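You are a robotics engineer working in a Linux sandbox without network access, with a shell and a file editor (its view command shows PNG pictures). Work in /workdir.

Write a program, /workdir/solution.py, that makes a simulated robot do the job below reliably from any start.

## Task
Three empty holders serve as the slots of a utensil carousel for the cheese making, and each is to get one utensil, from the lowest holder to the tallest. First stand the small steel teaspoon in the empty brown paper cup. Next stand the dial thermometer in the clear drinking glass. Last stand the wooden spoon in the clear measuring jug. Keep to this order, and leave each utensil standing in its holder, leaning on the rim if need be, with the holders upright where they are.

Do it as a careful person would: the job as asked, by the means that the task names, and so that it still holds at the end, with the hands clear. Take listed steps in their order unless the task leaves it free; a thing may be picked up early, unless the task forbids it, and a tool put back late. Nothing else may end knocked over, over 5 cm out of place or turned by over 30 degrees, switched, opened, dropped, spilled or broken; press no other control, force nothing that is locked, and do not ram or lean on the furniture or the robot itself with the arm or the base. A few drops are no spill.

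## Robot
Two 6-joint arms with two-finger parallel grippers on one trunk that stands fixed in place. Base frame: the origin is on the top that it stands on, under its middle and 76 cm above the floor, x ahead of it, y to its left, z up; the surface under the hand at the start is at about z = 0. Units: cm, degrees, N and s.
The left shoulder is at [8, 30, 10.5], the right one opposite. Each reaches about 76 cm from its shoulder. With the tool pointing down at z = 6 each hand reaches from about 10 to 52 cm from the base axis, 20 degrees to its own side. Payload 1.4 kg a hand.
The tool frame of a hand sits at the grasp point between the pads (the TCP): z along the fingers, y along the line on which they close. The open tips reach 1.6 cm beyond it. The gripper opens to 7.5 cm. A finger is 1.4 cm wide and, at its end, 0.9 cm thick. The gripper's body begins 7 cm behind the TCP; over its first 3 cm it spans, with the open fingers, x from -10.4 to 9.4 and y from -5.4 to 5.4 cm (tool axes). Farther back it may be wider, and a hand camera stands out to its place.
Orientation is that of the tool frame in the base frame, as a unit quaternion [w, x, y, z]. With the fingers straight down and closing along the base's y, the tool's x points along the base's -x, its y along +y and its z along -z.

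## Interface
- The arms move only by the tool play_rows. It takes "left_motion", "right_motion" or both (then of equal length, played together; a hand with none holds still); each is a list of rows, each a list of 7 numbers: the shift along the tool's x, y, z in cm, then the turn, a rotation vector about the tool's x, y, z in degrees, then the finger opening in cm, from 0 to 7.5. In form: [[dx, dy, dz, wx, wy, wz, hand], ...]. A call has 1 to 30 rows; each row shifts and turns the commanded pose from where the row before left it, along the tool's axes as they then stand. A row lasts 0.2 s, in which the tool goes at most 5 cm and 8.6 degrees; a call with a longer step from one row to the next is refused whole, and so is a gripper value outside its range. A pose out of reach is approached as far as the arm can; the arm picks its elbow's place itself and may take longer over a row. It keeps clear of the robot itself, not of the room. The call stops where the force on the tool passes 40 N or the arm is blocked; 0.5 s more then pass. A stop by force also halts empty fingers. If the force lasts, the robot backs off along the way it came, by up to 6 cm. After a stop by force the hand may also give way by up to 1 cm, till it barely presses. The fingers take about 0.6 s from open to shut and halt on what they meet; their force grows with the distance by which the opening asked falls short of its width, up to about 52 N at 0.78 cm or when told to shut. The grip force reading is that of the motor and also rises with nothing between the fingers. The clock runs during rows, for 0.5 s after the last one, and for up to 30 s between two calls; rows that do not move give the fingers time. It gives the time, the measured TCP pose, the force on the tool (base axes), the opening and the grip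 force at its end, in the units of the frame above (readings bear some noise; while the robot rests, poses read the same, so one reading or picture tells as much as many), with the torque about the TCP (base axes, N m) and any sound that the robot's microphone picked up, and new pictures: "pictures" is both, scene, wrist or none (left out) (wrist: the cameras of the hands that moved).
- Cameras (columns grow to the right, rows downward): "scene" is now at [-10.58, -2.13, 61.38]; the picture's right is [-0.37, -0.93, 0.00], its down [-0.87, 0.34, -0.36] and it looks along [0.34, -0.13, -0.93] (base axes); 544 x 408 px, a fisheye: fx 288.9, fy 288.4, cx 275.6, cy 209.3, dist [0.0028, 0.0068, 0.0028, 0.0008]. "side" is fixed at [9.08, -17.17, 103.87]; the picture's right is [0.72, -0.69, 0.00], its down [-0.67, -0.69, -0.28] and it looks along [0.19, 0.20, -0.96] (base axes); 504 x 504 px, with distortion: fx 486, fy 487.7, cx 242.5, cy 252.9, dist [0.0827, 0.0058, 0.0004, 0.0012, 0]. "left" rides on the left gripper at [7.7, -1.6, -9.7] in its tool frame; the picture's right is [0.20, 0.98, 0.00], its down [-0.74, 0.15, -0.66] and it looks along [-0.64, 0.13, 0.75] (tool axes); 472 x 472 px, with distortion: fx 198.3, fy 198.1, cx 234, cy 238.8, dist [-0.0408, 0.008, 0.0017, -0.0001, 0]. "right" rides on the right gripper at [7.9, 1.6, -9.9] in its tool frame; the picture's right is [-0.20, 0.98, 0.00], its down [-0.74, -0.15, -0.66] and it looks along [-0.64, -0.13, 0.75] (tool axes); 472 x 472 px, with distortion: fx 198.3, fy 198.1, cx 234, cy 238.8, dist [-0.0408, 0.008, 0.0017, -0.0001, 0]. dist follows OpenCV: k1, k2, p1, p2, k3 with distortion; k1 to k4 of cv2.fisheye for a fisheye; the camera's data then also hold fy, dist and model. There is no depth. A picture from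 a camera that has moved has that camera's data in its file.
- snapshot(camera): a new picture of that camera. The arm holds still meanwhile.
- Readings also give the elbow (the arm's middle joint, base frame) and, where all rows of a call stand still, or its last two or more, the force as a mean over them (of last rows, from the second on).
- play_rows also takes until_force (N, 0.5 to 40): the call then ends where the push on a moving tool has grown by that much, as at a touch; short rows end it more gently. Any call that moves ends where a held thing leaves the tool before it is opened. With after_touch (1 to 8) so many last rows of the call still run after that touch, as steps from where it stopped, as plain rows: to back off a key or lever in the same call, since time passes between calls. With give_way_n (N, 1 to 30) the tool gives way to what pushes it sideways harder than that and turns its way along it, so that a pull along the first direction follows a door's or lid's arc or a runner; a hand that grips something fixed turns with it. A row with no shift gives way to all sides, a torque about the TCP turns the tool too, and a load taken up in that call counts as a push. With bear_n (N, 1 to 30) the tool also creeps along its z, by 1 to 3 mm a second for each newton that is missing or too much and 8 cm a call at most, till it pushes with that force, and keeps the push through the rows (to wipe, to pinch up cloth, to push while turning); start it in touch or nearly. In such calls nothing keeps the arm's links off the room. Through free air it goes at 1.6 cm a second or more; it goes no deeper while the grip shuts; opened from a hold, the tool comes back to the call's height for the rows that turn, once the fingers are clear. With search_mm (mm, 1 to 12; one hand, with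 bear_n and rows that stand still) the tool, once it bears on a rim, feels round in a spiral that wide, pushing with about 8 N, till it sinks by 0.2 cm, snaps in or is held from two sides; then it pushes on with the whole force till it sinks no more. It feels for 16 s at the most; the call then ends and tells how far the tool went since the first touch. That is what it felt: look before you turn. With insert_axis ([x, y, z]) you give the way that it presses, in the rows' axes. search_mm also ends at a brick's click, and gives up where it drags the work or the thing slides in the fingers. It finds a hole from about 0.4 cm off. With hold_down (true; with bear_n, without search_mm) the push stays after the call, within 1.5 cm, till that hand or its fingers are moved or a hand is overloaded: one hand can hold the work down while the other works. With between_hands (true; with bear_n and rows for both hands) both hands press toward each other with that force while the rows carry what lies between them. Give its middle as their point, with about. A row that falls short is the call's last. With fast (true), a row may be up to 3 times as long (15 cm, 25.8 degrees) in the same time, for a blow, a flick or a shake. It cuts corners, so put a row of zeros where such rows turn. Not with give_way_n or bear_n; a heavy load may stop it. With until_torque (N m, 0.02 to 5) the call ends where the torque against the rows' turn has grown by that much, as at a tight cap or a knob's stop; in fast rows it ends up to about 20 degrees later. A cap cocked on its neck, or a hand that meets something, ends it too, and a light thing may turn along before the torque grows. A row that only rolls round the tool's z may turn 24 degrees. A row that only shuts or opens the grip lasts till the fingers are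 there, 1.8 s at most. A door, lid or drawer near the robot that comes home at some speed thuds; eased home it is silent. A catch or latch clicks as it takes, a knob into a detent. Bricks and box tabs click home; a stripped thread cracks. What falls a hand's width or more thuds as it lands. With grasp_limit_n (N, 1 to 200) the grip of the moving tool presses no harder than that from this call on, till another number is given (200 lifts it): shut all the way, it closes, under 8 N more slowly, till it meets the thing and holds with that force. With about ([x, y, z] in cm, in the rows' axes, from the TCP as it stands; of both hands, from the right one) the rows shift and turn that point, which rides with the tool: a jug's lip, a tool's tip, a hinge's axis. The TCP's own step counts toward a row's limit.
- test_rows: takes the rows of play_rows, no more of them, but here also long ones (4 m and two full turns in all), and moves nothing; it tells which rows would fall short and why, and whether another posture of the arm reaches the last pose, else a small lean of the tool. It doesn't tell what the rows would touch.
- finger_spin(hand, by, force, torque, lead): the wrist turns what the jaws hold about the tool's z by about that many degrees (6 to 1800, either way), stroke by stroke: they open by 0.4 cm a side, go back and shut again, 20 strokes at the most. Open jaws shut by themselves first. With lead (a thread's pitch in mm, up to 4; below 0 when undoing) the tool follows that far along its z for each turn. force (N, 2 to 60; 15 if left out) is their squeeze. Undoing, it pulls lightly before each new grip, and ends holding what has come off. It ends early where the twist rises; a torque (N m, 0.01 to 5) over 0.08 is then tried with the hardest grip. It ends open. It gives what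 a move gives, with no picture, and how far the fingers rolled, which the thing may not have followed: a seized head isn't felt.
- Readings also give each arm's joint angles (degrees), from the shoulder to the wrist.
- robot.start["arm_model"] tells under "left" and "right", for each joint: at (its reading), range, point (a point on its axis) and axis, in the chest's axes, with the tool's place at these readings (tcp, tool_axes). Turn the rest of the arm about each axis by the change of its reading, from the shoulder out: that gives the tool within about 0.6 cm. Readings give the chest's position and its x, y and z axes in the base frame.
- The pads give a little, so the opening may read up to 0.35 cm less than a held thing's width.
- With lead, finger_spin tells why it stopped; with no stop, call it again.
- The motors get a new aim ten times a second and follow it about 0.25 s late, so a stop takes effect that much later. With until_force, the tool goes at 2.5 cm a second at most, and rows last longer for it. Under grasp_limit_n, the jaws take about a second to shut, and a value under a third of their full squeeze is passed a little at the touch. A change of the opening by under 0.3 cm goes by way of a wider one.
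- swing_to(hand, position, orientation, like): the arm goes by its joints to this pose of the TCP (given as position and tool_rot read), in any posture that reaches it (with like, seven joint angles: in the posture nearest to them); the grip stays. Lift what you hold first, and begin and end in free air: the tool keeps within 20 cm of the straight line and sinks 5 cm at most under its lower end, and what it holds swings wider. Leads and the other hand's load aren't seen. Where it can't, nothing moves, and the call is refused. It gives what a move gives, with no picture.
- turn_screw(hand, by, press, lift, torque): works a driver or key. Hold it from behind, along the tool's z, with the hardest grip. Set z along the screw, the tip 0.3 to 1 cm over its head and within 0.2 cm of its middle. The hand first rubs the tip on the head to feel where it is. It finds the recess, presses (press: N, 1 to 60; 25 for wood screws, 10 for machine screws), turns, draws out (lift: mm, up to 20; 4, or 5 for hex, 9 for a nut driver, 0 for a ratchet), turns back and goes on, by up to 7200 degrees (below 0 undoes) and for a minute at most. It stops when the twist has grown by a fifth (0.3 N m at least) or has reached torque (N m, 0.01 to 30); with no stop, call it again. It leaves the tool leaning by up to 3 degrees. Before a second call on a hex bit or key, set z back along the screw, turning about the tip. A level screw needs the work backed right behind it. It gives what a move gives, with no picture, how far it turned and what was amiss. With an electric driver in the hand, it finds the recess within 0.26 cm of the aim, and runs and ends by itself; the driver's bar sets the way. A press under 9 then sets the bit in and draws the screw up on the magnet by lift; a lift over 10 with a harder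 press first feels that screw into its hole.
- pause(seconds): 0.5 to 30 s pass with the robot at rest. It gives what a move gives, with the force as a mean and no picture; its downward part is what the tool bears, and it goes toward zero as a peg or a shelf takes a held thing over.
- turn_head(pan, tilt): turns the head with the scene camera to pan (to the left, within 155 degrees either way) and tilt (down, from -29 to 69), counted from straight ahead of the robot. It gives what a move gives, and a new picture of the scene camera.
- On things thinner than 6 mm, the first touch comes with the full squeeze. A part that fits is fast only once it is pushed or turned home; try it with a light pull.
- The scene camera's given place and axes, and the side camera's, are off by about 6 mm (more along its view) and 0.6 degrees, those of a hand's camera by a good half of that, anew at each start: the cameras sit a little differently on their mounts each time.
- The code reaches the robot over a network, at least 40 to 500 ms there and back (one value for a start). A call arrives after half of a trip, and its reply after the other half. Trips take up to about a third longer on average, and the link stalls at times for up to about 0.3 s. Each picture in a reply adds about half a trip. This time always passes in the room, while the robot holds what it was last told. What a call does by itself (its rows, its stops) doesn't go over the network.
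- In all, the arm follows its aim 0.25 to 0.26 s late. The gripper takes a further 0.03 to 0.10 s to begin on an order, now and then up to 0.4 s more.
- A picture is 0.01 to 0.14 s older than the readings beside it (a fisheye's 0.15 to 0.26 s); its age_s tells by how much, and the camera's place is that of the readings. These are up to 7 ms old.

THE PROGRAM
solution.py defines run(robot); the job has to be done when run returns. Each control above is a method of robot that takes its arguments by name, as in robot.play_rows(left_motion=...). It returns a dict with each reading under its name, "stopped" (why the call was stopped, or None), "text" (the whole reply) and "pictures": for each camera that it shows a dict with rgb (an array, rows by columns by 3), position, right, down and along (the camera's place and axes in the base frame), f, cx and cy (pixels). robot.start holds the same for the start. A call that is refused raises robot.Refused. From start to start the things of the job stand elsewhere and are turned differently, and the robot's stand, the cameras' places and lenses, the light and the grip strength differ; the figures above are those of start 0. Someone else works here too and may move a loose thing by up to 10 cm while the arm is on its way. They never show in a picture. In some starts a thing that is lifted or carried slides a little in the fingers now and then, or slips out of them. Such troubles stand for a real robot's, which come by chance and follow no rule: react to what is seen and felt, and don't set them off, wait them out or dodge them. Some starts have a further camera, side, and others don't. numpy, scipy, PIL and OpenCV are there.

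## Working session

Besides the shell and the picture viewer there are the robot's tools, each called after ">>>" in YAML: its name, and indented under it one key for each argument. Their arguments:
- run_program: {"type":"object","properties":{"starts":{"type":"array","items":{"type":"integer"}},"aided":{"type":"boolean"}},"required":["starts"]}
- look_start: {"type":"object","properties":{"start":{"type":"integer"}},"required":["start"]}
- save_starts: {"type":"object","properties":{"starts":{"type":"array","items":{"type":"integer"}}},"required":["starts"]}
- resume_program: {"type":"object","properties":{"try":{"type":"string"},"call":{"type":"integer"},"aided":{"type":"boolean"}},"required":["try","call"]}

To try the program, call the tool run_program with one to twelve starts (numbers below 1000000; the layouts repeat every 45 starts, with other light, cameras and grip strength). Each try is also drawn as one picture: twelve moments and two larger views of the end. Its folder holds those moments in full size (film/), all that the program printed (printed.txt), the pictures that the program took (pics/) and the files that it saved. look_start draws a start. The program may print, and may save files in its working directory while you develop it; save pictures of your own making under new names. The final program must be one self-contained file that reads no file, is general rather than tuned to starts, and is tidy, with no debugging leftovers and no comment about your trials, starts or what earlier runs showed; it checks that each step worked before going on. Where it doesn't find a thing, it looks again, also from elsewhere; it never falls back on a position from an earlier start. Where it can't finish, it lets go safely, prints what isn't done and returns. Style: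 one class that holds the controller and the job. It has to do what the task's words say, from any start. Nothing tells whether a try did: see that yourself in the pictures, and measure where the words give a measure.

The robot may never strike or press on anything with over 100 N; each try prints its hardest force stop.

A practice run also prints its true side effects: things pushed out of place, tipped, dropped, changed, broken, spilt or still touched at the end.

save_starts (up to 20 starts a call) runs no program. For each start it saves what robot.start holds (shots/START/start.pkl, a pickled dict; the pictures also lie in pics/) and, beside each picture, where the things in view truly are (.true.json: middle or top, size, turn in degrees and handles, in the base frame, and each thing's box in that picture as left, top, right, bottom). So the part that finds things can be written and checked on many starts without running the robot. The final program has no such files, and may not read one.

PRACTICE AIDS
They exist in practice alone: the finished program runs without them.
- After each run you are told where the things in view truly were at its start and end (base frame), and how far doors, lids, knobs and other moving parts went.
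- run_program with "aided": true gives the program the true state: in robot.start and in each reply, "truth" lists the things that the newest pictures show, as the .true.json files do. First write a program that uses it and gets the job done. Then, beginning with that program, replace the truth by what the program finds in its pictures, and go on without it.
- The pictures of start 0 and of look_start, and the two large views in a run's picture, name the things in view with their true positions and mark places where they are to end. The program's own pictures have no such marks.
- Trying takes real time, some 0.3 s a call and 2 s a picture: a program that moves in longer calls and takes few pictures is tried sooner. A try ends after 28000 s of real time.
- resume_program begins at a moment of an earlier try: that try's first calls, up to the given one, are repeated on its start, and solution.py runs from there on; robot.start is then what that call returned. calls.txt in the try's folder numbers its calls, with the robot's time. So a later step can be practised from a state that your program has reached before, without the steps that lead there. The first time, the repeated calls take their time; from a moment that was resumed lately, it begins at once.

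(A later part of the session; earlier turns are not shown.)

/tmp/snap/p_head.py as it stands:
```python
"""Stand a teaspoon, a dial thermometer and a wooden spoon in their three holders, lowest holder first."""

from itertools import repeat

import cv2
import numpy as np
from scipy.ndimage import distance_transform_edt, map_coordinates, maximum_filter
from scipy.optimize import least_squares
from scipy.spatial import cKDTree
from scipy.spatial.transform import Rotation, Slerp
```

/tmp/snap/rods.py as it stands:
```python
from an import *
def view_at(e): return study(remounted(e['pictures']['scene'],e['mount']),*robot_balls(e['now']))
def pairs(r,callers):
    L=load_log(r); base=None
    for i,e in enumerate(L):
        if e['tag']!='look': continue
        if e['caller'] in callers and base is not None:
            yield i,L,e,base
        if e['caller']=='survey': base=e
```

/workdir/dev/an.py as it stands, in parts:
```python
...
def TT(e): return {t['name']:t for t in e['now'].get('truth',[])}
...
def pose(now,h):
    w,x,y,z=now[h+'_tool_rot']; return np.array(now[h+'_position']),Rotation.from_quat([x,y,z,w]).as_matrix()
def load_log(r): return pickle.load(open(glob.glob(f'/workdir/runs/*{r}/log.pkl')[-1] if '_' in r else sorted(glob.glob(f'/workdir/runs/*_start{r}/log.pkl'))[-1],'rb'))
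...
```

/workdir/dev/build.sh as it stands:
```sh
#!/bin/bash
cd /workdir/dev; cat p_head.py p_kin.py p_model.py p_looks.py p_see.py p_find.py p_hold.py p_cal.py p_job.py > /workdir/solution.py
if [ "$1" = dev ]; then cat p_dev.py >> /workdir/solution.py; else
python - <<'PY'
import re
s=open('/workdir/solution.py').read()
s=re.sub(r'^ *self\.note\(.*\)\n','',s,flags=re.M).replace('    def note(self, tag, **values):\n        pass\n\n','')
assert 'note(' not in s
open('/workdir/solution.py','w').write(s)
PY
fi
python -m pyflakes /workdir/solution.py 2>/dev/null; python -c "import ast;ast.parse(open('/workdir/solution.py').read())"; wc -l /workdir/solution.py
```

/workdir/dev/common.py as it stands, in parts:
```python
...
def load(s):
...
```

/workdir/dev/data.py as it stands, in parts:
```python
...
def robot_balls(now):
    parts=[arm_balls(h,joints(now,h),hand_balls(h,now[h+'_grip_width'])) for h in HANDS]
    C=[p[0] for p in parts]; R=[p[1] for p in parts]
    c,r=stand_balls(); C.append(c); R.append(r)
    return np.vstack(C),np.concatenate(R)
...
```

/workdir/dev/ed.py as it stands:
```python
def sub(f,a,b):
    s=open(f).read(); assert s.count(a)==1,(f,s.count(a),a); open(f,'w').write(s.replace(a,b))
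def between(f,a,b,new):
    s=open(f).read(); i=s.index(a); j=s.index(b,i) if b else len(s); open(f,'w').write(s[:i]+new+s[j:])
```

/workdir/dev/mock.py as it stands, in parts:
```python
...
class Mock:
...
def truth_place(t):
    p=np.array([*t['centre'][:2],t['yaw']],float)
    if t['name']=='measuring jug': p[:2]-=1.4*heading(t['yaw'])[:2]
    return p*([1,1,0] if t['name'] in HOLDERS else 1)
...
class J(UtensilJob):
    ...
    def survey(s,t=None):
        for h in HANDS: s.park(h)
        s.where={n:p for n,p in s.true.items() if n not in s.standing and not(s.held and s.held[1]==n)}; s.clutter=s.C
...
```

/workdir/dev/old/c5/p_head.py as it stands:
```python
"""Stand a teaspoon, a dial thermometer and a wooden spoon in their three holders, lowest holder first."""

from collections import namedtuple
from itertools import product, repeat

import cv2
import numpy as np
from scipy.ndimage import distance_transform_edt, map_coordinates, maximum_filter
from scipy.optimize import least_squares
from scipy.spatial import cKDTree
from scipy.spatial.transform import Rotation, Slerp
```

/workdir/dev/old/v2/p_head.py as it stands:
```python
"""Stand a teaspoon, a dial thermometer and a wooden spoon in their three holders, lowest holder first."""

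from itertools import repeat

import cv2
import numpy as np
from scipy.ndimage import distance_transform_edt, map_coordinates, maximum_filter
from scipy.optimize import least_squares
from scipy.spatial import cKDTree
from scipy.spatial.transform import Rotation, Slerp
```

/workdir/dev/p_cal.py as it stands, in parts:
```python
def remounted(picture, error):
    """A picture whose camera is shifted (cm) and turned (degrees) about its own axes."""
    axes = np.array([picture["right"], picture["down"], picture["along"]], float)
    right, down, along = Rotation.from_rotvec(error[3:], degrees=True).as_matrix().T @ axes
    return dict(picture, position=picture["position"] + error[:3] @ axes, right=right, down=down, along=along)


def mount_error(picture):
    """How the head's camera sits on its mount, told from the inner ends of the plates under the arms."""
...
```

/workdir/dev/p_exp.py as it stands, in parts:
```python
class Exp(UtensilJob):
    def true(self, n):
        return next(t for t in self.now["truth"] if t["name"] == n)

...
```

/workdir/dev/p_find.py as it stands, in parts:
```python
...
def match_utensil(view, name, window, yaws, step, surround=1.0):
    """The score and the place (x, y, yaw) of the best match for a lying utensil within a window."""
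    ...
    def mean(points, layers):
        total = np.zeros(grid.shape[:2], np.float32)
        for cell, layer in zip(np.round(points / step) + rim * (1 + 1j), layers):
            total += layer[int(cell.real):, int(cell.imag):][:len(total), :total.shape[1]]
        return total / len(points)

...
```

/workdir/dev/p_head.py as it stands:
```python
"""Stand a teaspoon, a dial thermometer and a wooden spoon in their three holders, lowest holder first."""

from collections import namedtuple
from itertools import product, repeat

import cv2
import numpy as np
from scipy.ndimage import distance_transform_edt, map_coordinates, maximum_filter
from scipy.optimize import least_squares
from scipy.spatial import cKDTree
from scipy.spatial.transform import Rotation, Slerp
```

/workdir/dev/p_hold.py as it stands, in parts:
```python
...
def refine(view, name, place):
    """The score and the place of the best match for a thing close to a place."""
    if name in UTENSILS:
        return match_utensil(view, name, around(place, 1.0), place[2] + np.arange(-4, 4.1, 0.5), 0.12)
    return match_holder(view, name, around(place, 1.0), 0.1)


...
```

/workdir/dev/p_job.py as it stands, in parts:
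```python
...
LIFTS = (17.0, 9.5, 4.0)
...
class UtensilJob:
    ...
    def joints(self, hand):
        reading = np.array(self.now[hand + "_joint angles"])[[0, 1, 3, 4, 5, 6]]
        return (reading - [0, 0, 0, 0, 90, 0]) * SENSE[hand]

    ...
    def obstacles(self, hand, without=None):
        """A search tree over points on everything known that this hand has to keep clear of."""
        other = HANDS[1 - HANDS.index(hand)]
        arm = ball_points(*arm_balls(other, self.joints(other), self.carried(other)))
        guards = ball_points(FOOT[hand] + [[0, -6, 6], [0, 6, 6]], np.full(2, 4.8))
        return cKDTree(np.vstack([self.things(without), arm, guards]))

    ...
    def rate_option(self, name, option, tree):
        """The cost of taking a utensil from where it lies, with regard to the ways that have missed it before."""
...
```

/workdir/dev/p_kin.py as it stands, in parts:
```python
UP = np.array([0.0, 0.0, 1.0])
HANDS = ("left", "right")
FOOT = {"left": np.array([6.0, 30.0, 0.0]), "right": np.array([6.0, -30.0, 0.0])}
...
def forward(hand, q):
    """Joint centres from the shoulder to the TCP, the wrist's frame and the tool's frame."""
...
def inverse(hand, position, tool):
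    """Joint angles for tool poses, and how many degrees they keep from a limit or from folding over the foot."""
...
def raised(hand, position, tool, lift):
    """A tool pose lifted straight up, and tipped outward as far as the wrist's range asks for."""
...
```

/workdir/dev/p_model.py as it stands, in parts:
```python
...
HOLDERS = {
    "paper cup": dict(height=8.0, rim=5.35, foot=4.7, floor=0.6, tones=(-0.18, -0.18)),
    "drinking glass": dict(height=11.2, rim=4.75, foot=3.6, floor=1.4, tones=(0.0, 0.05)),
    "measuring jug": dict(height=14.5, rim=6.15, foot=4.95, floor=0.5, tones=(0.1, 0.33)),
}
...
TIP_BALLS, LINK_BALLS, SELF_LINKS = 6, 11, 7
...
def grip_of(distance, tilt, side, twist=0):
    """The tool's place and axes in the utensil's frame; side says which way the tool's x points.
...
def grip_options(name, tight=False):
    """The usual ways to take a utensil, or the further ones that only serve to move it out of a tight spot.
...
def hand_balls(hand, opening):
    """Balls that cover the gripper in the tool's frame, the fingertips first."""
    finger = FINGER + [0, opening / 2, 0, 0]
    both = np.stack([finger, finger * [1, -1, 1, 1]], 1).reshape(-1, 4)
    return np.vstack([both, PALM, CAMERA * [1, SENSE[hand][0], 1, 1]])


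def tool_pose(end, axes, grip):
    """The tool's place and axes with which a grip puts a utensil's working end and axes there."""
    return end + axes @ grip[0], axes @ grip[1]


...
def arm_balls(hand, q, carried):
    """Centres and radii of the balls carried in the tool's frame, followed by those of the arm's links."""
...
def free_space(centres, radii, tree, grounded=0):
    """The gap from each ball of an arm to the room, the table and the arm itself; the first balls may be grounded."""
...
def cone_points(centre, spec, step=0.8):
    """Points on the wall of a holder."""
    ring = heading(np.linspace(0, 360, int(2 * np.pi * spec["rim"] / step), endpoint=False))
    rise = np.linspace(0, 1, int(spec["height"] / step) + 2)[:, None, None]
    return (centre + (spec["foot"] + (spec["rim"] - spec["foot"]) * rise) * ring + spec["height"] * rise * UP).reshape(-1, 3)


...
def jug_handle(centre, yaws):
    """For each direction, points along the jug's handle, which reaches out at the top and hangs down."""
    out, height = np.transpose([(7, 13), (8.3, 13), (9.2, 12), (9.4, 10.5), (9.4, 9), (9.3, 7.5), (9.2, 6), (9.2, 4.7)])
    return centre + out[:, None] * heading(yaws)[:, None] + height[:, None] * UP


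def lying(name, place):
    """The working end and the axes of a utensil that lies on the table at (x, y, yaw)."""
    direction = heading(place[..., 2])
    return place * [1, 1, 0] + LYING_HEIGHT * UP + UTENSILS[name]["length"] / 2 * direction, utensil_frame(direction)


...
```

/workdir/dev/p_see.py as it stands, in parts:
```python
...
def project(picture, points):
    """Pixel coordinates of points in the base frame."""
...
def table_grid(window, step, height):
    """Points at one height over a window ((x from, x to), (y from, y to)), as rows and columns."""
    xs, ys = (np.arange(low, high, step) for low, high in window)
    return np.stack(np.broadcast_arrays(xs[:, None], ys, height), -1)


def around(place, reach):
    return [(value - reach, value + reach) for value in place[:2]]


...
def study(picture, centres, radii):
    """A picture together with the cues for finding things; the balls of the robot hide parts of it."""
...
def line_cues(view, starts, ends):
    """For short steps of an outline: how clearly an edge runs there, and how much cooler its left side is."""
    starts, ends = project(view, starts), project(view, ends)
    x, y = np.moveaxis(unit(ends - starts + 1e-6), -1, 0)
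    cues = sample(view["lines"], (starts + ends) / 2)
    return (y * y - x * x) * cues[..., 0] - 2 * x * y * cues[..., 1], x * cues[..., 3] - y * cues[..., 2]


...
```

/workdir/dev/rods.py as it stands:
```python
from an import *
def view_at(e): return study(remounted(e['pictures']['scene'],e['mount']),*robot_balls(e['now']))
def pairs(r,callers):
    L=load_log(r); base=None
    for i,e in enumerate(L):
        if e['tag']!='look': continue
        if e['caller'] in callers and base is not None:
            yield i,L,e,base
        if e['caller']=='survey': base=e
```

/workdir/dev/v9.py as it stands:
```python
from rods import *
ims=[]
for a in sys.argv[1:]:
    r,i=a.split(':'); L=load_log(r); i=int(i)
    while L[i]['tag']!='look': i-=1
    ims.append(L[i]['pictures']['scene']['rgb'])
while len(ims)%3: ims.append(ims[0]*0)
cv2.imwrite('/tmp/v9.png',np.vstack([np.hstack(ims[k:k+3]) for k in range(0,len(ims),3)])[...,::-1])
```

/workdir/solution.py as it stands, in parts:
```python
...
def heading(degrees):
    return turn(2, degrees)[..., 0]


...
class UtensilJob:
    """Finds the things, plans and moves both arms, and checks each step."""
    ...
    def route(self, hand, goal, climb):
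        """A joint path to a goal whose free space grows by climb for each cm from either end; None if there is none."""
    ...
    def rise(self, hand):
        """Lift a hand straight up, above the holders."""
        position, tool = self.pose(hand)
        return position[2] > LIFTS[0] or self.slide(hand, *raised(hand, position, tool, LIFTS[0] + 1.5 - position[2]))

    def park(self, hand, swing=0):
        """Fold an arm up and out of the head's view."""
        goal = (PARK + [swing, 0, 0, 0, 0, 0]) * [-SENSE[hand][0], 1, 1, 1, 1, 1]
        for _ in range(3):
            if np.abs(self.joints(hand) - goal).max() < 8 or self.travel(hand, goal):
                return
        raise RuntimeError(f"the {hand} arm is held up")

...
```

View /tmp/v9.png

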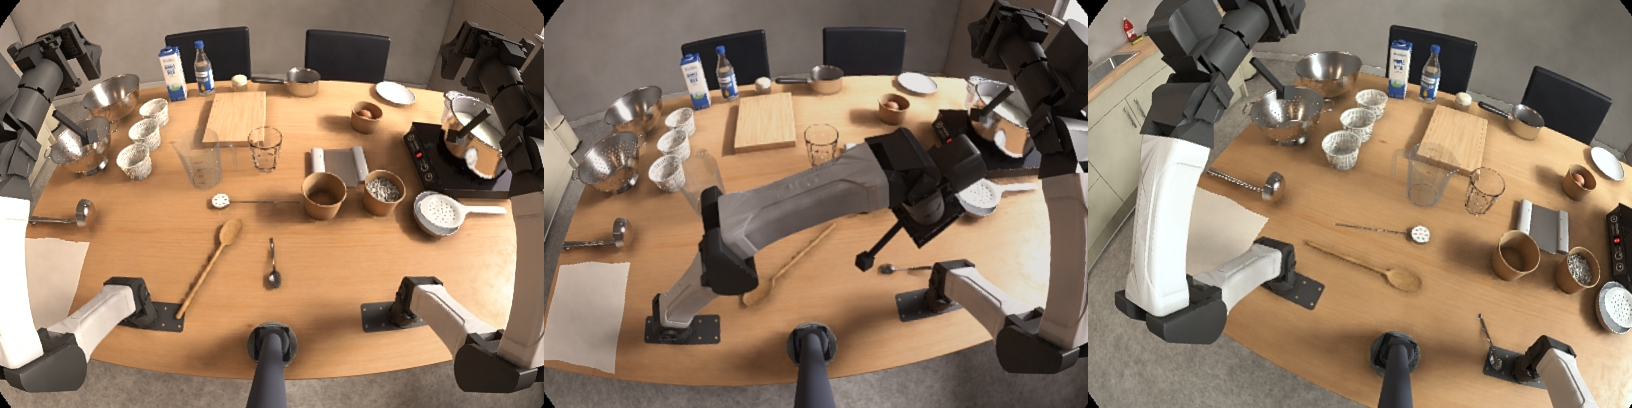

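```bash
cd /workdir/dev; export OMP_NUM_THREADS=1 OPENBLAS_NUM_THREADS=1; cat > q5.py <<'EOF'
from an import *
def view(e): return study(remounted(e['pictures']['scene'],e['mount']),*robot_balls(e['now']))
L=load_log('144')
for i,e in enumerate(L[:70]):
    if e['tag']=='look': last=e
    if e['tag']=='find' and e['name']=='teaspoon' and i>26:
        V=view(last); print(i,'%.2f'%e['score'],e['place'],'at truth %.2f'%refine(V,'teaspoon',np.array([10.1,-19.5,-147.]))[0],'near',match_utensil(V,'teaspoon',around([13,-13.5],11),np.arange(0,360,3.),0.35))
L=load_log('143')
for i,e in enumerate(L[:420]):
    if e['tag']=='slide' and not e['ok'] and e['now']['clock']>100:
        n=e['now']; h='left' if n['left_position'][2]<20 else 'right'; p,R=pose(n,h)
        c,r=arm_balls(h,joints(n,h),hand_balls(h,3.4)); d=np.hypot(*(c-FOOT['right'])[:,:2].T)-r; d[c[:,2]-r>17]=99; d[-4:]=99;k=d.argmin()
        print(i,h,p,'miss',e['miss'],'x',R[:,0],'z',R[:,2],'ball',k,c[k],'d%.1f'%d[k],n[h+'_contact_force'],(n['stopped']or'')[30:60])
print(L[112]['now'].keys())
L=load_log('150'); pic=[e for e in L if e['tag']=='look'][0]['pictures']['scene']
V=study(pic,np.zeros((0,3)),np.zeros(0)); shifts=table_grid(around((0,0),3.5),0.08,0.0).reshape(-1,1,3)
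corners=np.array([(3.4,5.5,0),(3.4,9.4,0),(2.8,10,0),(-2.8,10,0),(-3.4,9.4,0),(-3.4,5.5,0)]); im=cv2.resize(pic['rgb'],None,fx=4,fy=4,interpolation=cv2.INTER_CUBIC); out=[]
for foot in FOOT.values():
    o=foot+[-0.1,0,0.5]-np.sign(foot[1])*np.linspace(corners[:-1],corners[1:],4,axis=1); s,e=o[:,:-1].reshape(-1,3),o[:,1:].reshape(-1,3)
    fit=np.sum(line_cues(V,shifts+s,shifts+e),0).mean(1); print(fit.max(),shifts[fit.argmax()])
    cv2.polylines(im,[np.int32((project(V,s+shifts[fit.argmax()])+.5)*4)],False,(0,255,0)); c=np.int32(project(V,o[2].mean(0))*4); out.append(im[c[1]-130:c[1]+130,c[0]-200:c[0]+200])
cv2.imwrite('/tmp/q5.png',np.hstack(out)[...,::-1])
EOF
python q5.py
```

```text
34 0.56 [  9.8 -19.5 214. ] at truth 0.56 near (np.float64(0.48542848229408264), array([ 10. , -19.2, 213. ]))
36 0.45 [  9.8 -19.4 214.5] at truth 0.45 near (np.float64(0.40088558197021484), array([  9.7, -19.2, 213. ]))
38 0.51 [  9.6 -19.7 214. ] at truth 0.51 near (np.float64(0.4739043116569519), array([  9.7, -19.6, 213. ]))
40 0.47 [  9.8 -19.5 214. ] at truth 0.47 near (np.float64(0.4160460829734802), array([ 10. , -19.2, 213. ]))
42 0.47 [  9.8 -19.5 214. ] at truth 0.47 near (np.float64(0.41397398710250854), array([ 10. , -19.2, 213. ]))
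43 0.61 [ 35.3  44.5 265.5] at truth 0.47 near (np.float64(0.41397398710250854), array([ 10. , -19.2, 213. ]))
59 0.48 [  9.7 -19.5 214. ] at truth 0.48 near (np.float64(0.4143950343132019), array([ 10. , -19.2, 213. ]))
61 0.46 [  9.8 -19.4 214. ] at truth 0.46 near (np.float64(0.4049765467643738), array([  9.7, -19.6, 216. ]))
63 0.49 [  9.6 -19.7 214. ] at truth 0.49 near (np.float64(0.4654695987701416), array([  9.7, -19.6, 213. ]))
65 0.48 [  9.6 -19.6 214.5] at truth 0.48 near (np.float64(0.4220549464225769), array([  9.7, -19.6, 213. ]))
67 0.48 [  9.8 -19.5 214. ] at truth 0.48 near (np.float64(0.4213888645172119), array([  9.7, -19.6, 213. ]))
68 0.87 [ 35.4  44.2 265.5] at truth 0.48 near (np.float64(0.4213888645172119), array([  9.7, -19.6, 213. ]))
58 right [ 22.6 -30.8   1.7] miss [-0.1 -0.1  1.5] x [-0.8 -0.6 -0.2] z [ 0.2  0.1 -1. ] ball 23 [ 13.3 -35.6  10.2] d7.1 [1.8, 1.2, 1.0]  the force on the tool changed
91 left [ 14.7 -22.1   3. ] miss [-0.1  0.   2.7] x [ 0.6  0.6 -0.6] z [-0.4 -0.4 -0.8] ball 15 [ 10.2 -22.9  12.8] d6.6 [-0.1, 1.4, 1.8] the force on the tool changed 
112 left [ 14.5 -22.1   4.9] miss [0.  0.  2.2] x [ 0.1  0.8 -0.6] z [-0.1 -0.6 -0.8] ball 15 [ 11.4 -25.4  14.7] d5.5 [0.9, -1.4, 0.8] 
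134 left [ 14.6 -22.1   3.6] miss [0.  0.2 3.4] x [-0.4  0.7 -0.6] z [ 0.3 -0.5 -0.8] ball 16 [ 13.5 -25.3  14.5] d6.4 [-0.8, 1.6, 0.1] 
155 left [ 14.3 -21.9   4.9] miss [-0.   0.1  2.2] x [ 0.1  0.8 -0.6] z [-0.1 -0.6 -0.8] ball 15 [ 11.3 -25.2  14.7] d5.6 [-0.2, 0.6, 1.4] 
177 left [ 14.7 -22.2   3. ] miss [-0.3  0.1  2.8] x [ 0.6  0.6 -0.6] z [-0.4 -0.4 -0.8] ball 15 [ 10.3 -22.8  12.8] d6.8 [0.6, 0.7, 2.5] the force on the tool changed 
193 left [ 14.5 -24.3   9.2] miss [ 0.4 -0.   3.5] x [ 0.1  0.7 -0.7] z [-0.1 -0.7 -0.7] ball 13 [ 11.5 -24.6  17. ] d6.1 [-0.7, 0.9, 1.6] 
215 left [ 14.6 -22.2   3.8] miss [-0.1  0.   3.5] x [-0.4  0.7 -0.6] z [ 0.3 -0.5 -0.8] ball 16 [ 13.5 -25.4  14.6] d6.3 [0.0, -0.3, 1.3] 
231 left [ 14.7 -24.5   9. ] miss [ 0.4 -0.1  3.4] x [ 0.1  0.7 -0.7] z [-0.1 -0.7 -0.7] ball 13 [ 11.7 -24.8  16.9] d6.1 [-1.2, 3.9, -1.4] 
253 left [ 14.7 -22.2   3.7] miss [-0.1  0.1  3.5] x [-0.4  0.7 -0.6] z [ 0.3 -0.5 -0.8] ball 16 [ 13.5 -25.4  14.5] d6.3 [-0.3, 2.3, 0.0] 
275 left [ 14.8 -22.1   3. ] miss [-0.2  0.1  2.7] x [ 0.6  0.6 -0.6] z [-0.4 -0.4 -0.8] ball 15 [ 10.4 -22.7  12.8] d6.9 [0.0, 1.2, 1.4] the force on the tool changed 
291 left [ 14.8 -25.4  10.2] miss [0.7 0.  4.5] x [ 0.1  0.7 -0.7] z [-0.1 -0.7 -0.7] ball 13 [ 11.8 -25.8  18. ] d5.6 [2.1, -5.1, 0.3] 
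307 left [ 14.5 -24.4   7.9] miss [-0.1  0.1  2.3] x [-0.3  0.6 -0.7] z [ 0.3 -0.6 -0.7] ball 16 [ 12.3 -25.8  19. ] d5.0 [0.3, 4.7, -1.5] 
319 left [ 14.6 -26.6  12.7] miss [0.  0.2 1.6] x [ 0.1  0.7 -0.7] z [-0.1 -0.7 -0.7] ball 11 [ 11.7 -26.2  18. ] d5.2 [1.2, -4.6, 1.8] 
341 left [ 14.8 -22.2   3. ] miss [-0.1  0.2  2.8] x [ 0.6  0.6 -0.6] z [-0.4 -0.4 -0.8] ball 15 [ 10.4 -22.7  12.7] d6.9 [-1.4, 4.9, 0.1] the force on the tool changed 
357 left [ 14.4 -24.5   8.7] miss [-0.1  0.   3. ] x [-0.3  0.7 -0.7] z [ 0.3 -0.6 -0.7] ball 13 [ 12.  -26.3  16.5] d5.5 [0.4, 0.1, 2.3] 
373 left [ 14.8 -25.5  10.3] miss [0.8 0.1 4.6] x [ 0.1  0.7 -0.7] z [-0.1 -0.7 -0.7] ball 13 [ 11.9 -25.8  18.1] d5.6 [1.5, -5.5, 1.2] 
394 left [ 14.6 -22.6   5.7] miss [ 0.2 -0.1  3. ] x [-0.4  0.8 -0.4] z [ 0.2 -0.4 -0.9] ball 16 [ 14.  -27.4  16. ] d5.9 [-0.8, 7.0, -0.9] 
410 left [ 14.8 -22.2   7.5] miss [0.3 0.1 1.8] x [ 0.1  0.9 -0.4] z [-0.  -0.4 -0.9] ball 16 [ 11.7 -26.   17.8] d4.5 [0.9, -6.0, 1.9] 
dict_keys(['stopped', 'clock', 'left_position', 'left_tool_rot', 'left_contact_force', 'left_ft_torque', 'left_grip_width', 'left_grip_force', 'left_joint angles', 'left_elbow', 'left hand out of reach, approached as far as the arm can', 'right_position', 'right_tool_rot', 'right_contact_force', 'right_ft_torque', 'right_grip_width', 'right_grip_force', 'right_joint angles', 'right_elbow', "left joints allow a turn about the tool's z of", 'chest position', 'chest axes', 'head pan, tilt', 'truth'])
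1.6631761 [[-0.3  2.3  0. ]]
2.596088 [[-0.1  0.8  0. ]]
```

View /tmp/q5.png

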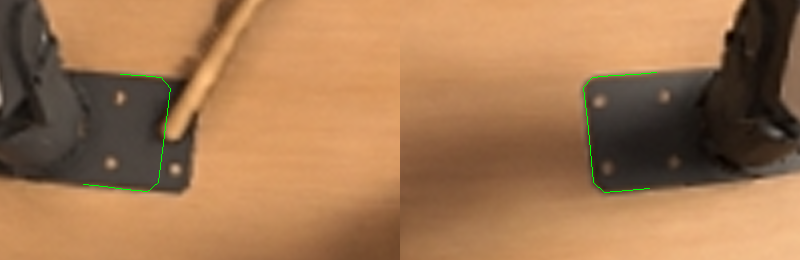

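```bash
cd /workdir/dev; export OMP_NUM_THREADS=1 OPENBLAS_NUM_THREADS=1; cat > q6.py <<'EOF'
from an import *
shifts=table_grid(around((0,0),3.5),0.08,0.0).reshape(-1,1,3)
corners=np.array([(3.4,5.5,0),(3.4,9.4,0),(2.8,10,0),(-2.8,10,0),(-3.4,9.4,0),(-3.4,5.5,0)]); R=[]
for f in sorted(sum((glob.glob(f'/workdir/runs/{k}*/log.pkl') for k in('017','021','022','024','031','033')),[])):
    pic=next(e for e in pickle.load(open(f,'rb')) if e['tag']=='look')['pictures']['scene']; V=study(pic,np.zeros((0,3)),np.zeros(0))
    for foot in FOOT.values():
        o=foot+[-0.1,0,0.5]-np.sign(foot[1])*np.linspace(corners[:-1],corners[1:],4,axis=1); s,e=o[:,:-1].reshape(-1,3),o[:,1:].reshape(-1,3)
        c=np.sum(line_cues(V,shifts+s,shifts+e),0); fit=c.mean(1); k=fit.argmax(); R.append((round(float(fit[k]),2),f[23:26],foot[1],c[k].reshape(5,3).mean(1).round(1).tolist()))
R.sort(); print(len(R),*R[:7],R[20],R[60],sep='\n')
EOF
python q6.py; cat > q7.py <<'EOF'
from mock import *
m=Mock(8); j=J(m); j.true['teaspoon']=np.array([15.1,-24.3,78.]); j.survey()
name='teaspoon'; h='right'; tree=j.obstacles(h,name); rows=[]
for o in grip_options(name)+grip_options(name,True):
    if o.hand!=h: continue
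    position,tool=tool_pose(*lying(name,j.where[name][None]),o.approach); car=hand_balls(h,3.4)
    poses=[(position,tool)]+[raised(h,position,tool,l) for l in LIFTS[::-1]]; S=[inverse(h,*p) for p in poses]
    G=np.array([free_space(*arm_balls(h,q,car),tree,TIP_BALLS+6)[0] for q,_ in S]); mg=[float(s[1][0]) for s in S]
    rows.append((min(G.min(),min(mg)/3),-o.grip[0][0],tool[0][:,0].round(1),np.round(mg),G.min(1),G.argmin(1),j.rate_option(name,o,tree)))
for r in sorted(rows,key=lambda r:-r[0])[:6]: print(*r)
EOF
python q7.py
```

```text
116
(1.66, '150', np.float64(30.0), [2.799999952316284, 0.800000011920929, 1.399999976158142, 0.6000000238418579, 2.700000047683716])
(1.87, '105', np.float64(30.0), [3.0, 2.5999999046325684, 2.0999999046325684, -0.699999988079071, 2.299999952316284])
(1.89, '145', np.float64(30.0), [3.0, 2.700000047683716, 1.5, 0.5, 1.7999999523162842])
(1.97, '100', np.float64(30.0), [3.0, 2.700000047683716, 1.600000023841858, 0.5, 2.0])
(1.98, '100', np.float64(30.0), [3.0999999046325684, 2.700000047683716, 1.7000000476837158, 0.5, 1.899999976158142])
(2.46, '107', np.float64(30.0), [2.700000047683716, 2.4000000953674316, 2.299999952316284, 2.299999952316284, 2.5])
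(2.47, '137', np.float64(30.0), [2.799999952316284, 2.4000000953674316, 2.299999952316284, 2.200000047683716, 2.5999999046325684])
(2.58, '149', np.float64(30.0), [2.799999952316284, 2.700000047683716, 2.5, 2.299999952316284, 2.5999999046325684])
(2.77, '102', np.float64(-30.0), [3.0, 2.5999999046325684, 2.5999999046325684, 2.5999999046325684, 3.0])
-0.5311775997485201 6.05731552036526 [-0.2 -1.  -0.2] [13. 13.  9. -2.] [0.1 1.  1.9 4.2] [23 23 23 23] inf
-0.9810762578371701 7.033333333333333 [-0.2 -1.   0. ] [17. 17.  8. -3.] [0.  0.3 1.6 3.8] [ 8 23 23 23] inf
-1.2497373761516062 7.3 [-0.2 -1.   0. ] [17. 17.  8. -4.] [-0.2  0.3  1.6  3.9] [ 8 23 23 23] inf
-1.7148958140288386 8.055559871542334 [-0.2 -1.   0.2] [20. 16.  7. -5.] [-0.2 -0.1  1.3  3.2] [ 8 23 23 23] inf
-1.8040264970971573 6.354927860871424 [-0.2 -0.9 -0.4] [ 8.  8.  8. -5.] [-0.7  0.5  2.4  4.6] [ 8 23 23 23] inf
-1.838693456944245 7.290648853698594 [-0.2 -1.  -0.2] [11. 11.  9. -6.] [-0.7  0.7  2.1  4.4] [ 8  8 23 23] inf
```

```bash
cd /workdir/dev; export OMP_NUM_THREADS=1 OPENBLAS_NUM_THREADS=1; python - <<'EOF'
from ed import *
between('p_cal.py','    marks = []\n','    def misfit','''    outlines = np.array([foot + [-0.1, 0, 0.5] - np.sign(foot[1]) * np.linspace(corners[:-1], corners[1:], 4, axis=1)
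                         for foot in FOOT.values()])
    fits = np.array([np.sum(line_cues(view, shifts + outline[:, :-1].reshape(-1, 3), shifts + outline[:, 1:].reshape(-1, 3)), 0)
                     for outline in outlines]).mean(2)
    fits -= 0.4 * ((shifts - shifts[np.argmax(fits.max(0))]) ** 2).sum((1, 2))
    marks = [(end, project(view, end + shifts[np.argmax(fit), 0]))
             for end, fit in zip(outlines[:, 2].mean(1), fits) if fit.max() > 1.3]

''')
from an import *
for f in sorted(glob.glob('/workdir/runs/033*/log.pkl'))+glob.glob('/workdir/runs/017_start10[05]/log.pkl'):
    L=[e for e in pickle.load(open(f,'rb')) if e['tag']=='look']; d=mount_error(L[0]['pictures']['scene']); print(f[23:26],np.abs(d-L[3]['mount']).max().round(2),end='; ')
    if f[23:26]=='150': print(d)
pos,tool=tool_pose(*lying('teaspoon',np.array([15.1,-24.3,78.])),grip_of(7,0,-1))
for s in(1,-1):
  pos,tool=tool_pose(*lying('teaspoon',np.array([15.1,-24.3,78.])),grip_of(7,0,s)); print(inverse('right',*raised('right',pos,tool,17)))
EOF
sed -n 1,45p mc.py; python an.py 149 233 300 | sed -E 's/ (pap|dri|mea|woo|tea) [0-9.-]+(\([0-9.]+\))?//g'
```

```text
140 0.0; 141 0.0; 142 0.11; 143 0.09; 144 0.0; 145 0.11; 146 0.0; 147 0.11; 148 0.09; 149 0.0; 150 2.53; [ 0.2 -0.2 -0.5  0.1  0.4  0.1]
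151 0.11; 100 0.0; 105 0.0; (array([  9.7, -62.7, 125.2,  90.3,   0. , 111.7]), np.float64(-9.204750767829335))
(array([ 45. , -56.6, 122.6,  79.5,   0. , -33. ]), np.float64(-2.842332102520203))
from mock import *
def gap(j,n):
    P=j.surface(n); Q=np.vstack([j.surface(m) for m in j.where if m!=n]+[j.extra]); 
    return cKDTree(Q).query(P)[0].min()
def one(n):
    m=Mock(n); j=J(m); j.survey(); rng=np.random.default_rng(n); out=[]; T=m.T
    salt=cone_points(np.r_[T['paper cup of salt']['centre'][:2],0],HOLDERS['paper cup']) if 'paper cup of salt' in T else np.zeros((0,3))
    for k in range(12):
        name=list(j.true)[k%6]
        for _ in range(30):
            j.where=dict(j.true); j.where[name]=j.true[name]+rng.uniform(5,10)*heading(rng.uniform(0,360))
            hd=jug_handle(j.where['measuring jug'],np.array([T['measuring jug']['yaw']]))[0]
            j.extra=np.vstack([salt,j.stand]+([hd] if name!='measuring jug' else []))
            if gap(j,name)>0.7: break
        solid=np.zeros((80,175,33),bool); solid[tuple(np.int32(np.round(np.vstack([hd,salt])-CLUTTER_CORNER)).clip(0).T)]=True; j.clutter=distance_transform_edt(~solid)-0.5
        res=[]
        for u in STEPS:
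            trees={h:j.obstacles(h,u) for h in HANDS}
            res.append(min(j.rate_picks(h,u,grip_of(d,t,s),j.where[u][None],trees[h])[0] for h in HANDS for d,c in UTENSILS[u]['grips'] for s in (1,-1) for t in PICK_TILTS[s] if clears_bulge(u,d,t,s)))
        out.append((n,name,res,dict(j.where),j.clutter if max(res)>4 else None))
    return out
if __name__=='__main__':
    from multiprocessing import Pool
    with Pool(2) as p: O=sum(p.map(one,range(45)),[])
    R=np.array([o[2] for o in O]); print(len(R),'inf',np.isinf(R).mean(0),np.isinf(R).any(1).mean(),'>4',(R>4).mean(0),(R>4).any(1).mean())
    pickle.dump([o for o in O if max(o[2])>4],open('mc.pkl','wb'))
    for o in O:
        if np.isinf(o[2]).any(): print(o[0],o[1][:8],np.array(o[2]),end='; ')

166 233 clear_ STAND -1.0 az-4/-90.0 z[0.0, 1.2] dia 1.18(0.3) | c1.6 (0.1 1.4 1.6)
175 249 come_d sh0.03,0.04,0.03,-0.01 s0.2/0
178 255 come_d sh0.12,0.02,0.02,0.00 lu 1.37 a-2.3 l-1.2 y-2 s0.3/0
182 260 come_d sh0.19,0.04,0.03,-0.01 lu 1.47 a-1.9 l-0.3 y0 s0.2/0 s0.1/0 T!1.4/0
188 268 pick_u sh0.05 GRIP r dial w0.2 d[ 0.2 -0.  -0.1] s0.6/1 s0.3/1 i1.0
199 282 aim w0.2 tiperr [ 0.2 -3.6  1.8] SLIP 9.5 [-0.1  0.1  0.5 -2.6  2.6] sh0.06,0.03,0.02 s0.5/2 s!10.8/6 s!2.7/4
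210 293 clear_ w0.2 tiperr [ 1.3 -0.5 -0.3] i2.0
```

```bash
cd /workdir/dev; export OMP_NUM_THREADS=1 OPENBLAS_NUM_THREADS=1; cat > q8.py <<'EOF'
from an import *
for f in sorted(sum((glob.glob(f'/workdir/runs/{k}*/log.pkl') for k in sys.argv[1:]),[])):
    L=pickle.load(open(f,'rb')); last={}; prev=None
    for i,e in enumerate(L):
        if e['tag']!='look': continue
        for n,t in TT(e).items():
            if n in HOLDERS or 'salt' in n:
                c=np.array(t['centre'])
                if n in last and np.linalg.norm(c-last[n][0])>0.45: print(f[14:26],n[:5],last[n][1],'->',i,e['caller'],e['held'] and e['held'][1],'%.0fs'%e['now']['clock'],c-last[n][0])
                last[n]=c,(i,e['caller'],e['held'] and e['held'][1])
EOF
python q8.py 033 031; python an.py 148 101 125| tail -n 4 | cut -c1-150; python an.py 149 324 360 | cut -c1-150; python - <<'EOF'
from an import *
L=load_log('145')
for e in L[-30:]:
    if e['tag'] in('look','fingers') and 'wooden spoon' in TT(e): print(e['tag'],e['now']['clock'],TT(e)['wooden spoon'])
print(len(L))
EOF
python v9.py 145:400 2>/dev/null || true
```

```text
031_start133 measu (59, 'clear_view', None) -> 68 come_down None 101s [ 4.6 -6.2  0. ]
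033_start142 measu (102, 'set_in', 'dial thermometer') -> 107 clear_view None 149s [0.1 0.6 0. ]
033_start147 drink (109, 'aim', 'dial thermometer') -> 120 set_in dial thermometer 161s [0.9 0.3 0. ]
033_start147 measu (120, 'set_in', 'dial thermometer') -> 125 clear_view None 170s [-0.2  1.   0. ]
033_start148 measu (297, 'set_in', 'dial thermometer') -> 302 clear_view None 394s [-0.3  1.9  0. ]
033_start149 drink (225, 'aim', 'dial thermometer') -> 236 set_in dial thermometer 315s [0.4 0.2 0.2]

83 114 come_d sh0.02,0.00,0.02,0.02 s0.2/1
86 118 come_d sh0.00,0.02,0.02,0.00 lu 1.13 a-1.7 l-1.1 y0 s0.2/1
90 122 come_d sh0.01,0.07,0.04,-0.03 lu 1.12 a-1.5 l0.2 y0

241 324 clear_ pap 0.79(0.1) dri 0.83(0.3) mea 1.00(0.3) STAND 12.4 az133/133.0 z[-0.2, 22.4] woo 1.04(0.4) dia 0.33 tea 0.36 | c2.7 (0.0 0.5 2.7)
250 344 come_d sh0.02,0.00,0.01,0.09 s0.3/0
253 351 come_d sh0.01,0.05,0.01,0.27 lu 1.08 a-3.0 l1.3 y-1 s0.2/0
257 357 come_d sh0.01,0.03,0.02,0.19 lu 0.93 a-2.5 l-0.6 y0
look 198.4 {'name': 'wooden spoon', 'centre': [48.4, 7.6, 36.1], 'size': [29.9, 4.8, 1.6], 'yaw': -14.0, 'tilt': 97, 'foot_top_z': [21.1, 51.2], 'handles': [[47.0, 7.8, 41.9]]}
look 207.2 {'name': 'wooden spoon', 'centre': [48.1, 7.9, 16.2], 'size': [29.9, 4.8, 1.6], 'yaw': -1.0, 'tilt': 94, 'foot_top_z': [1.1, 31.2], 'handles': [[46.5, 7.8, 21.9]]}
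fingers 208.6 {'name': 'wooden spoon', 'centre': [48.1, 7.9, 15.0], 'size': [29.9, 4.8, 1.6], 'yaw': -2.0, 'tilt': 95, 'foot_top_z': [-0.1, 30.0], 'handles': [[46.6, 7.8, 20.7]]}
fingers 209.6 {'name': 'wooden spoon', 'centre': [47.3, 7.0, 14.7], 'size': [29.9, 4.8, 1.6], 'yaw': 3.0, 'tilt': 76, 'foot_top_z': [-0.2, 29.6], 'handles': [[45.4, 6.9, 20.3]]}
look 215.2 {'name': 'wooden spoon', 'centre': [48.4, 11.3, 14.6], 'size': [29.9, 4.8, 1.6], 'yaw': -58.0, 'tilt': 83, 'foot_top_z': [-0.3, 29.6], 'handles': [[47.3, 13.0, 20.2]]}
180
```

```bash
cd /workdir/dev; python - <<'EOF'
from an import *
ims=[]
for r in('145','148'):
    L=[e for e in load_log(r) if e['tag']=='look']; k=max(i for i,e in enumerate(L) if e['caller']=='set_in')
    for e in (L[k],L[k+1]):
        p=e['pictures']['scene']; c=np.int32(project(p,e['where']['measuring jug']+16*UP)); ims.append(cv2.resize(np.pad(p['rgb'],((90,90),(90,90),(0,0)))[c[1]:c[1]+180,c[0]+10:c[0]+170],None,fx=2.4,fy=2.4,interpolation=cv2.INTER_CUBIC))
cv2.imwrite('/tmp/q.png',np.hstack(ims)[...,::-1])
EOF
```

```text
(no output)
```

View /tmp/q.png

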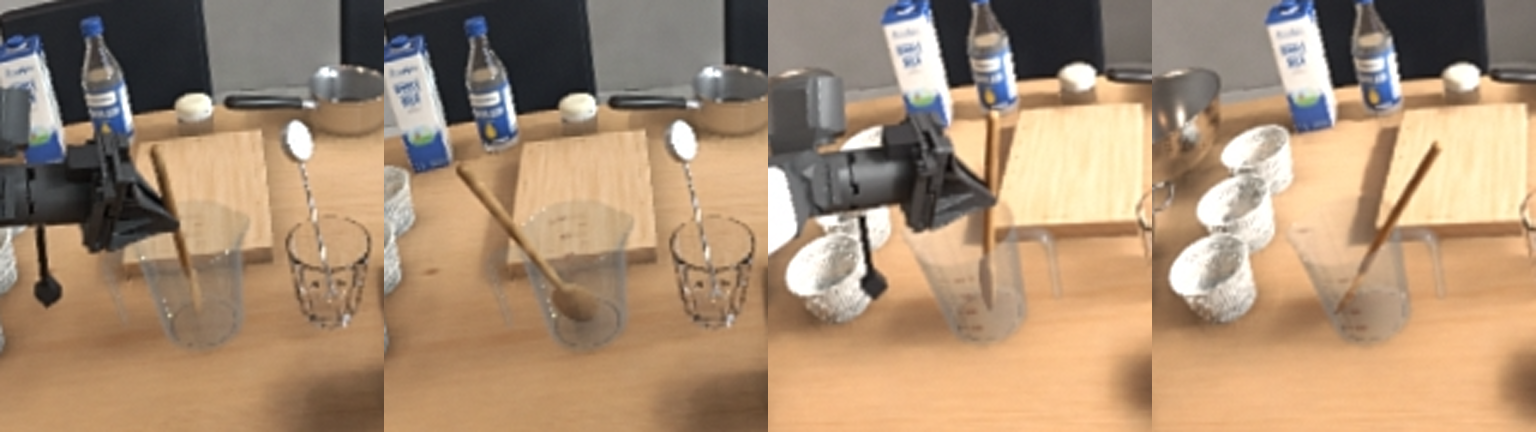

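```bash
cd /workdir/dev; export OMP_NUM_THREADS=1 OPENBLAS_NUM_THREADS=1; python - <<'EOF'
from an import *
for r in('142','147','148'):
    L=load_log(r); k=next(i for i,e in enumerate(L) if e['tag']=='inside' and e['name'].startswith('dial')); h=L[k]['hand']
    T={}
    for e in L[:k-12]: T.update(TT(e))
    t=T['measuring jug']; c=truth_place(t)*[1,1,0]; tree=cKDTree(cone_points(c,HOLDERS['measuring jug'])); ht=cKDTree(jug_handle(c,np.array([t['yaw']]))[0]); o=r
    for e in L[k-4:k+8]:
        if e['tag'] in('slide','fingers'):
            n=e['now']; C,R=arm_balls(h,joints(n,h),hand_balls(h,n[h+'_grip_width'])); g=tree.query(C)[0]-R; g2=ht.query(C)[0]-R
            o+=f' | {e["tag"][:3]} wall {g.min():.1f}@{g.argmin()} handle {g2.min():.1f}@{g2.argmin()}'
    print(o)
for r,t0 in(('148',122),('149',357)):
    for e in load_log(r):
        if t0-0.6<e['now']['clock']<t0+9 and e['tag'] in('line_up','slide','shifts'): print(r,e['tag'],e['now']['clock'],{k:v for k,v in e.items() if k in('miss','ok','force','score')},[k for k in e['now'] if 'reach' in k])
EOF
python an.py 148 101 137 | tail -n 2 | cut -c1-120
```

```text
142 | sli wall 2.9@17 handle 3.2@16 | sli wall 1.6@17 handle 0.9@16 | fin wall 1.6@22 handle 0.9@16 | fin wall 1.6@17 handle 0.9@16 | sli wall -1.2@17 handle 1.8@17
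147 | sli wall 4.0@23 handle 16.9@23 | sli wall 3.3@23 handle 14.2@26 | fin wall 2.8@23 handle 13.8@26 | fin wall 2.8@23 handle 13.8@26 | sli wall -1.2@23 handle 11.8@23
148 | sli wall 7.4@23 handle 4.3@23 | sli wall 4.8@26 handle 2.9@23 | fin wall 4.9@26 handle 3.0@23 | fin wall 4.9@26 handle 2.9@23 | sli wall 2.0@23 handle -0.9@23
148 slide 121.5 {'miss': array([-0.1, -0.2, -0.1]), 'force': False, 'ok': np.True_} []
148 shifts 122.3 {} []
148 line_up 122.3 {'score': np.float64(1.1241495609283447)} []
148 slide 125.5 {'miss': array([ 0. , -0. , -0.1]), 'force': False, 'ok': np.True_} []
148 slide 126.9 {'miss': array([-0. , -0. ,  0.7]), 'force': False, 'ok': np.True_} ['left hand out of reach, approached as far as the arm can']
148 slide 129.1 {'miss': array([ 0. , -0. ,  3.1]), 'force': True, 'ok': np.False_} ['left hand out of reach, approached as far as the arm can']
149 shifts 357.1 {} []
149 line_up 357.1 {'score': np.float64(0.9252933859825134)} []
149 slide 361.4 {'miss': array([ 0. , -0.2, -0.3]), 'force': False, 'ok': np.True_} []
149 slide 362.6 {'miss': array([ 0. , -0. ,  0.3]), 'force': False, 'ok': np.True_} []
149 slide 363.9 {'miss': array([ 0.1, -0.1,  2.7]), 'force': True, 'ok': False} []
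86 118 come_d sh0.00,0.02,0.02,0.00 lu 1.13 a-1.7 l-1.1 y0 s0.2/1
90 122 come_d sh0.01,0.07,0.04,-0.03 lu 1.12 a-1.5 l0.2 y0 s0.1/0 s0.7/1 T!3.1/1 s0.2/0
```

```bash
cd /workdir/dev; export OMP_NUM_THREADS=1 OPENBLAS_NUM_THREADS=1; cat > q9.py <<'EOF'
from an import *
seen=set()
for f in sorted(sum((glob.glob(f'/workdir/runs/{k}*/log.pkl') for k in sys.argv[1:]),[])):
    L=pickle.load(open(f,'rb'))
    for i,e in enumerate(L):
        if e['tag']!='slide': continue
        n=e['now']; far=[k for k in n if 'reach' in k]; early=e['force'] and not e['held'] and e['miss'][2]>2.4
        if not(far or early): continue
        h=far[0].split()[0] if far else min(HANDS,key=lambda h:n[h+'_position'][2]); key=(f,h,tuple(np.round(np.array(n[h+'_position'])/6)))
        if key in seen or '143' in f: continue
        seen.add(key); q=joints(n,h); c,r=arm_balls(h,q,hand_balls(h,n[h+'_grip_width'])); o=''
        for g in HANDS:
            sh=forward(g,joints(n,g))[0][0]; d=np.linalg.norm(c[:-4]-sh,axis=1)-r[:-4]; a=np.linalg.norm(c[:-4]-(FOOT[g]+[0,0,1]*np.clip(c[:-4],0,10)),axis=1)-r[:-4]
            if d.min()<14: o+=f' {g[0]} sh{d.min():.1f}@{d.argmin()} ax{a.min():.1f}@{a.argmin()}'
        print(f[14:17],f[23:26],'%.0f'%n['clock'],h[0],'FAR' if far else 'early',n[h+'_position'],q.round(),'m',e['miss'],o,n[h+'_contact_force'] if early else '')
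EOF
python q9.py 021 022 024 031 033
```

```text
022 115 47 l FAR [6.99, -16.75, 7.1] [-90.  33.  74.  51. -11. -25.] m [-0.3 -0.2  1.4]  r sh7.5@15 ax7.7@15 
022 119 253 r FAR [58.72, 7.33, 29.53] [ 32.  51.  19.  38. -16.  -5.] m [-0.4 -0.5 -0.8]  
024 117 242 r FAR [44.06, 13.09, 35.85] [ 36.  44.  20.  47. -58. -40.] m [-0.4  0.  -0.2]  
024 122 48 l early [20.33, -18.53, 2.79] [-73.  62.  32.  79. -10. -56.] m [-0.  -0.   2.6]  r sh11.0@23 ax11.3@23 [-1.0, 6.6, -0.6]
024 122 185 l FAR [57.74, -2.21, 31.18] [-25.  48.  18.  46.  22. -13.] m [-0.6  0.3 -1.1]  
024 124 106 r early [38.68, 7.93, 2.87] [ 50.  57.  41.  72.  -7. -36.] m [ 0.  -0.   2.7]  [4.0, 3.3, 0.2]
024 130 120 l FAR [12.27, -15.86, 3.62] [-82.  45.  62.  62.   5.  20.] m [0.  0.1 0.9]  r sh6.3@15 ax6.5@15 
024 130 361 l early [15.65, -12.0, 2.96] [-86.  47.  62.  75.  -9.  62.] m [-0.1  0.1  2.8]  r sh7.7@27 ax8.4@27 [0.5, 0.7, 1.4]
031 130 87 l FAR [13.04, -13.04, 2.64] [-84.  50.  56.  74.  -0.  30.] m [0.  0.1 2.5]  r sh7.2@17 ax8.1@17 [0.2, 3.2, 0.2]
031 130 154 l FAR [52.7, 4.36, 34.66] [-24.  38.  18.  65.  22.  23.] m [-0.1  0.2 -0.4]  
031 134 198 r FAR [60.5, -11.38, 34.04] [ 14.  42.  17.  55. -11.  17.] m [-0.3 -0.1 -0.1]  
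031 135 84 l FAR [2.83, -15.56, 5.25] [-92.  31.  82.  45.  12.  27.] m [-0.  -0.1  2.5]  r sh9.3@14 ax8.5@14 
033 145 183 l FAR [50.09, 3.51, 39.78] [-26.  32.  19.  62.  21.  19.] m [ 0.1  0.1 -1.5]  
033 146 296 r early [15.47, 18.18, 2.64] [78. 54. 46. 74. 11. 69.] m [0.  0.  2.4]  l sh9.2@21 ax9.7@23 [-1.6, -6.4, -0.8]
033 148 127 l FAR [14.53, -17.39, 3.4] [-81.  51.  51.  78.  12.  96.] m [-0.  -0.   0.7]  r sh7.7@17 ax8.0@17 
033 149 285 r FAR [57.74, -3.3, 31.9] [ 17.  47.  18.  51. -35.  15.] m [-0.1 -0.1 -0.5]  
033 149 364 r early [18.39, 14.13, 2.96] [ 75.  44.  64.  67. -11. -67.] m [ 0.1 -0.1  2.7]  l sh9.7@15 ax10.8@15 [0.7, -2.5, -0.9]
033 150 361 r early [16.64, 17.33, 2.71] [ 78.  53.  49.  75. -12. -73.] m [ 0.1 -0.1  2.5]  l sh6.2@15 ax7.2@15 [0.0, -0.6, 0.1]
```

```bash
cd /workdir/dev; ./build.sh >/dev/null; cat > x8.py <<'EOF'


def run(robot):
    import pickle
    job = UtensilJob(robot)
    for hand in HANDS:
        job.rise(hand); job.park(hand)
    rng = np.random.default_rng(1); out = []; tree = cKDTree(job.stand)
    while len(out) < 900:
        hand = HANDS[len(out) % 2]; foot = HANDS[len(out) // 2 % 2]
        place = FOOT[foot] + rng.uniform(7, 22) * heading(rng.uniform(-150, 150)); place[2] = rng.uniform(0, 360)
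        side = rng.choice([1, -1])
        position, tool = tool_pose(*lying("teaspoon", place), grip_of(7, side * rng.choice([20, 10, -12, -24, -35]), side))
        poses = [raised(hand, position, tool, l) for l in (12, 9, 7, 5, 4, 3, 2, 1, 0)]
        sol = [inverse(hand, *p) for p in poses]
        if min(s[1] for s in sol) < 4: continue
        g = free_space(*arm_balls(hand, sol[-1][0], hand_balls(hand, 3.4)), tree, 12).min()
        if not -1.5 < g < 5: continue
        path = job.route(hand, sol[0][0], 0.0)
        if path is None: continue
        c, _, tools = forward(hand, path[np.linspace(0, len(path) - 1, 15).astype(int)[1:]])
        P = np.vstack([job.pose(hand)[0], c[-1], [p[0] for p in poses[1:]]]); R = Rotation.from_matrix(np.vstack([job.pose(hand)[1][None], tools, [p[1] for p in poses[1:]]]))
        rows = np.c_[R[:-1].inv().apply(np.diff(P, axis=0)), (R[:-1].inv() * R[1:]).as_rotvec(degrees=True), np.full(len(P) - 1, 3.4)]
        try: r = robot.test_rows(**{hand + "_motion": rows.tolist()})
        except robot.Refused as e: r = dict(text=str(e))
        out.append((hand, foot, np.array([s[0] for s in sol]), {k: v for k, v in r.items() if k != "pictures"}))
    pickle.dump(out, open("probe.pkl", "wb"))
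EOF
cat x8.py >> ../solution.py
```

```text
(no output)
```

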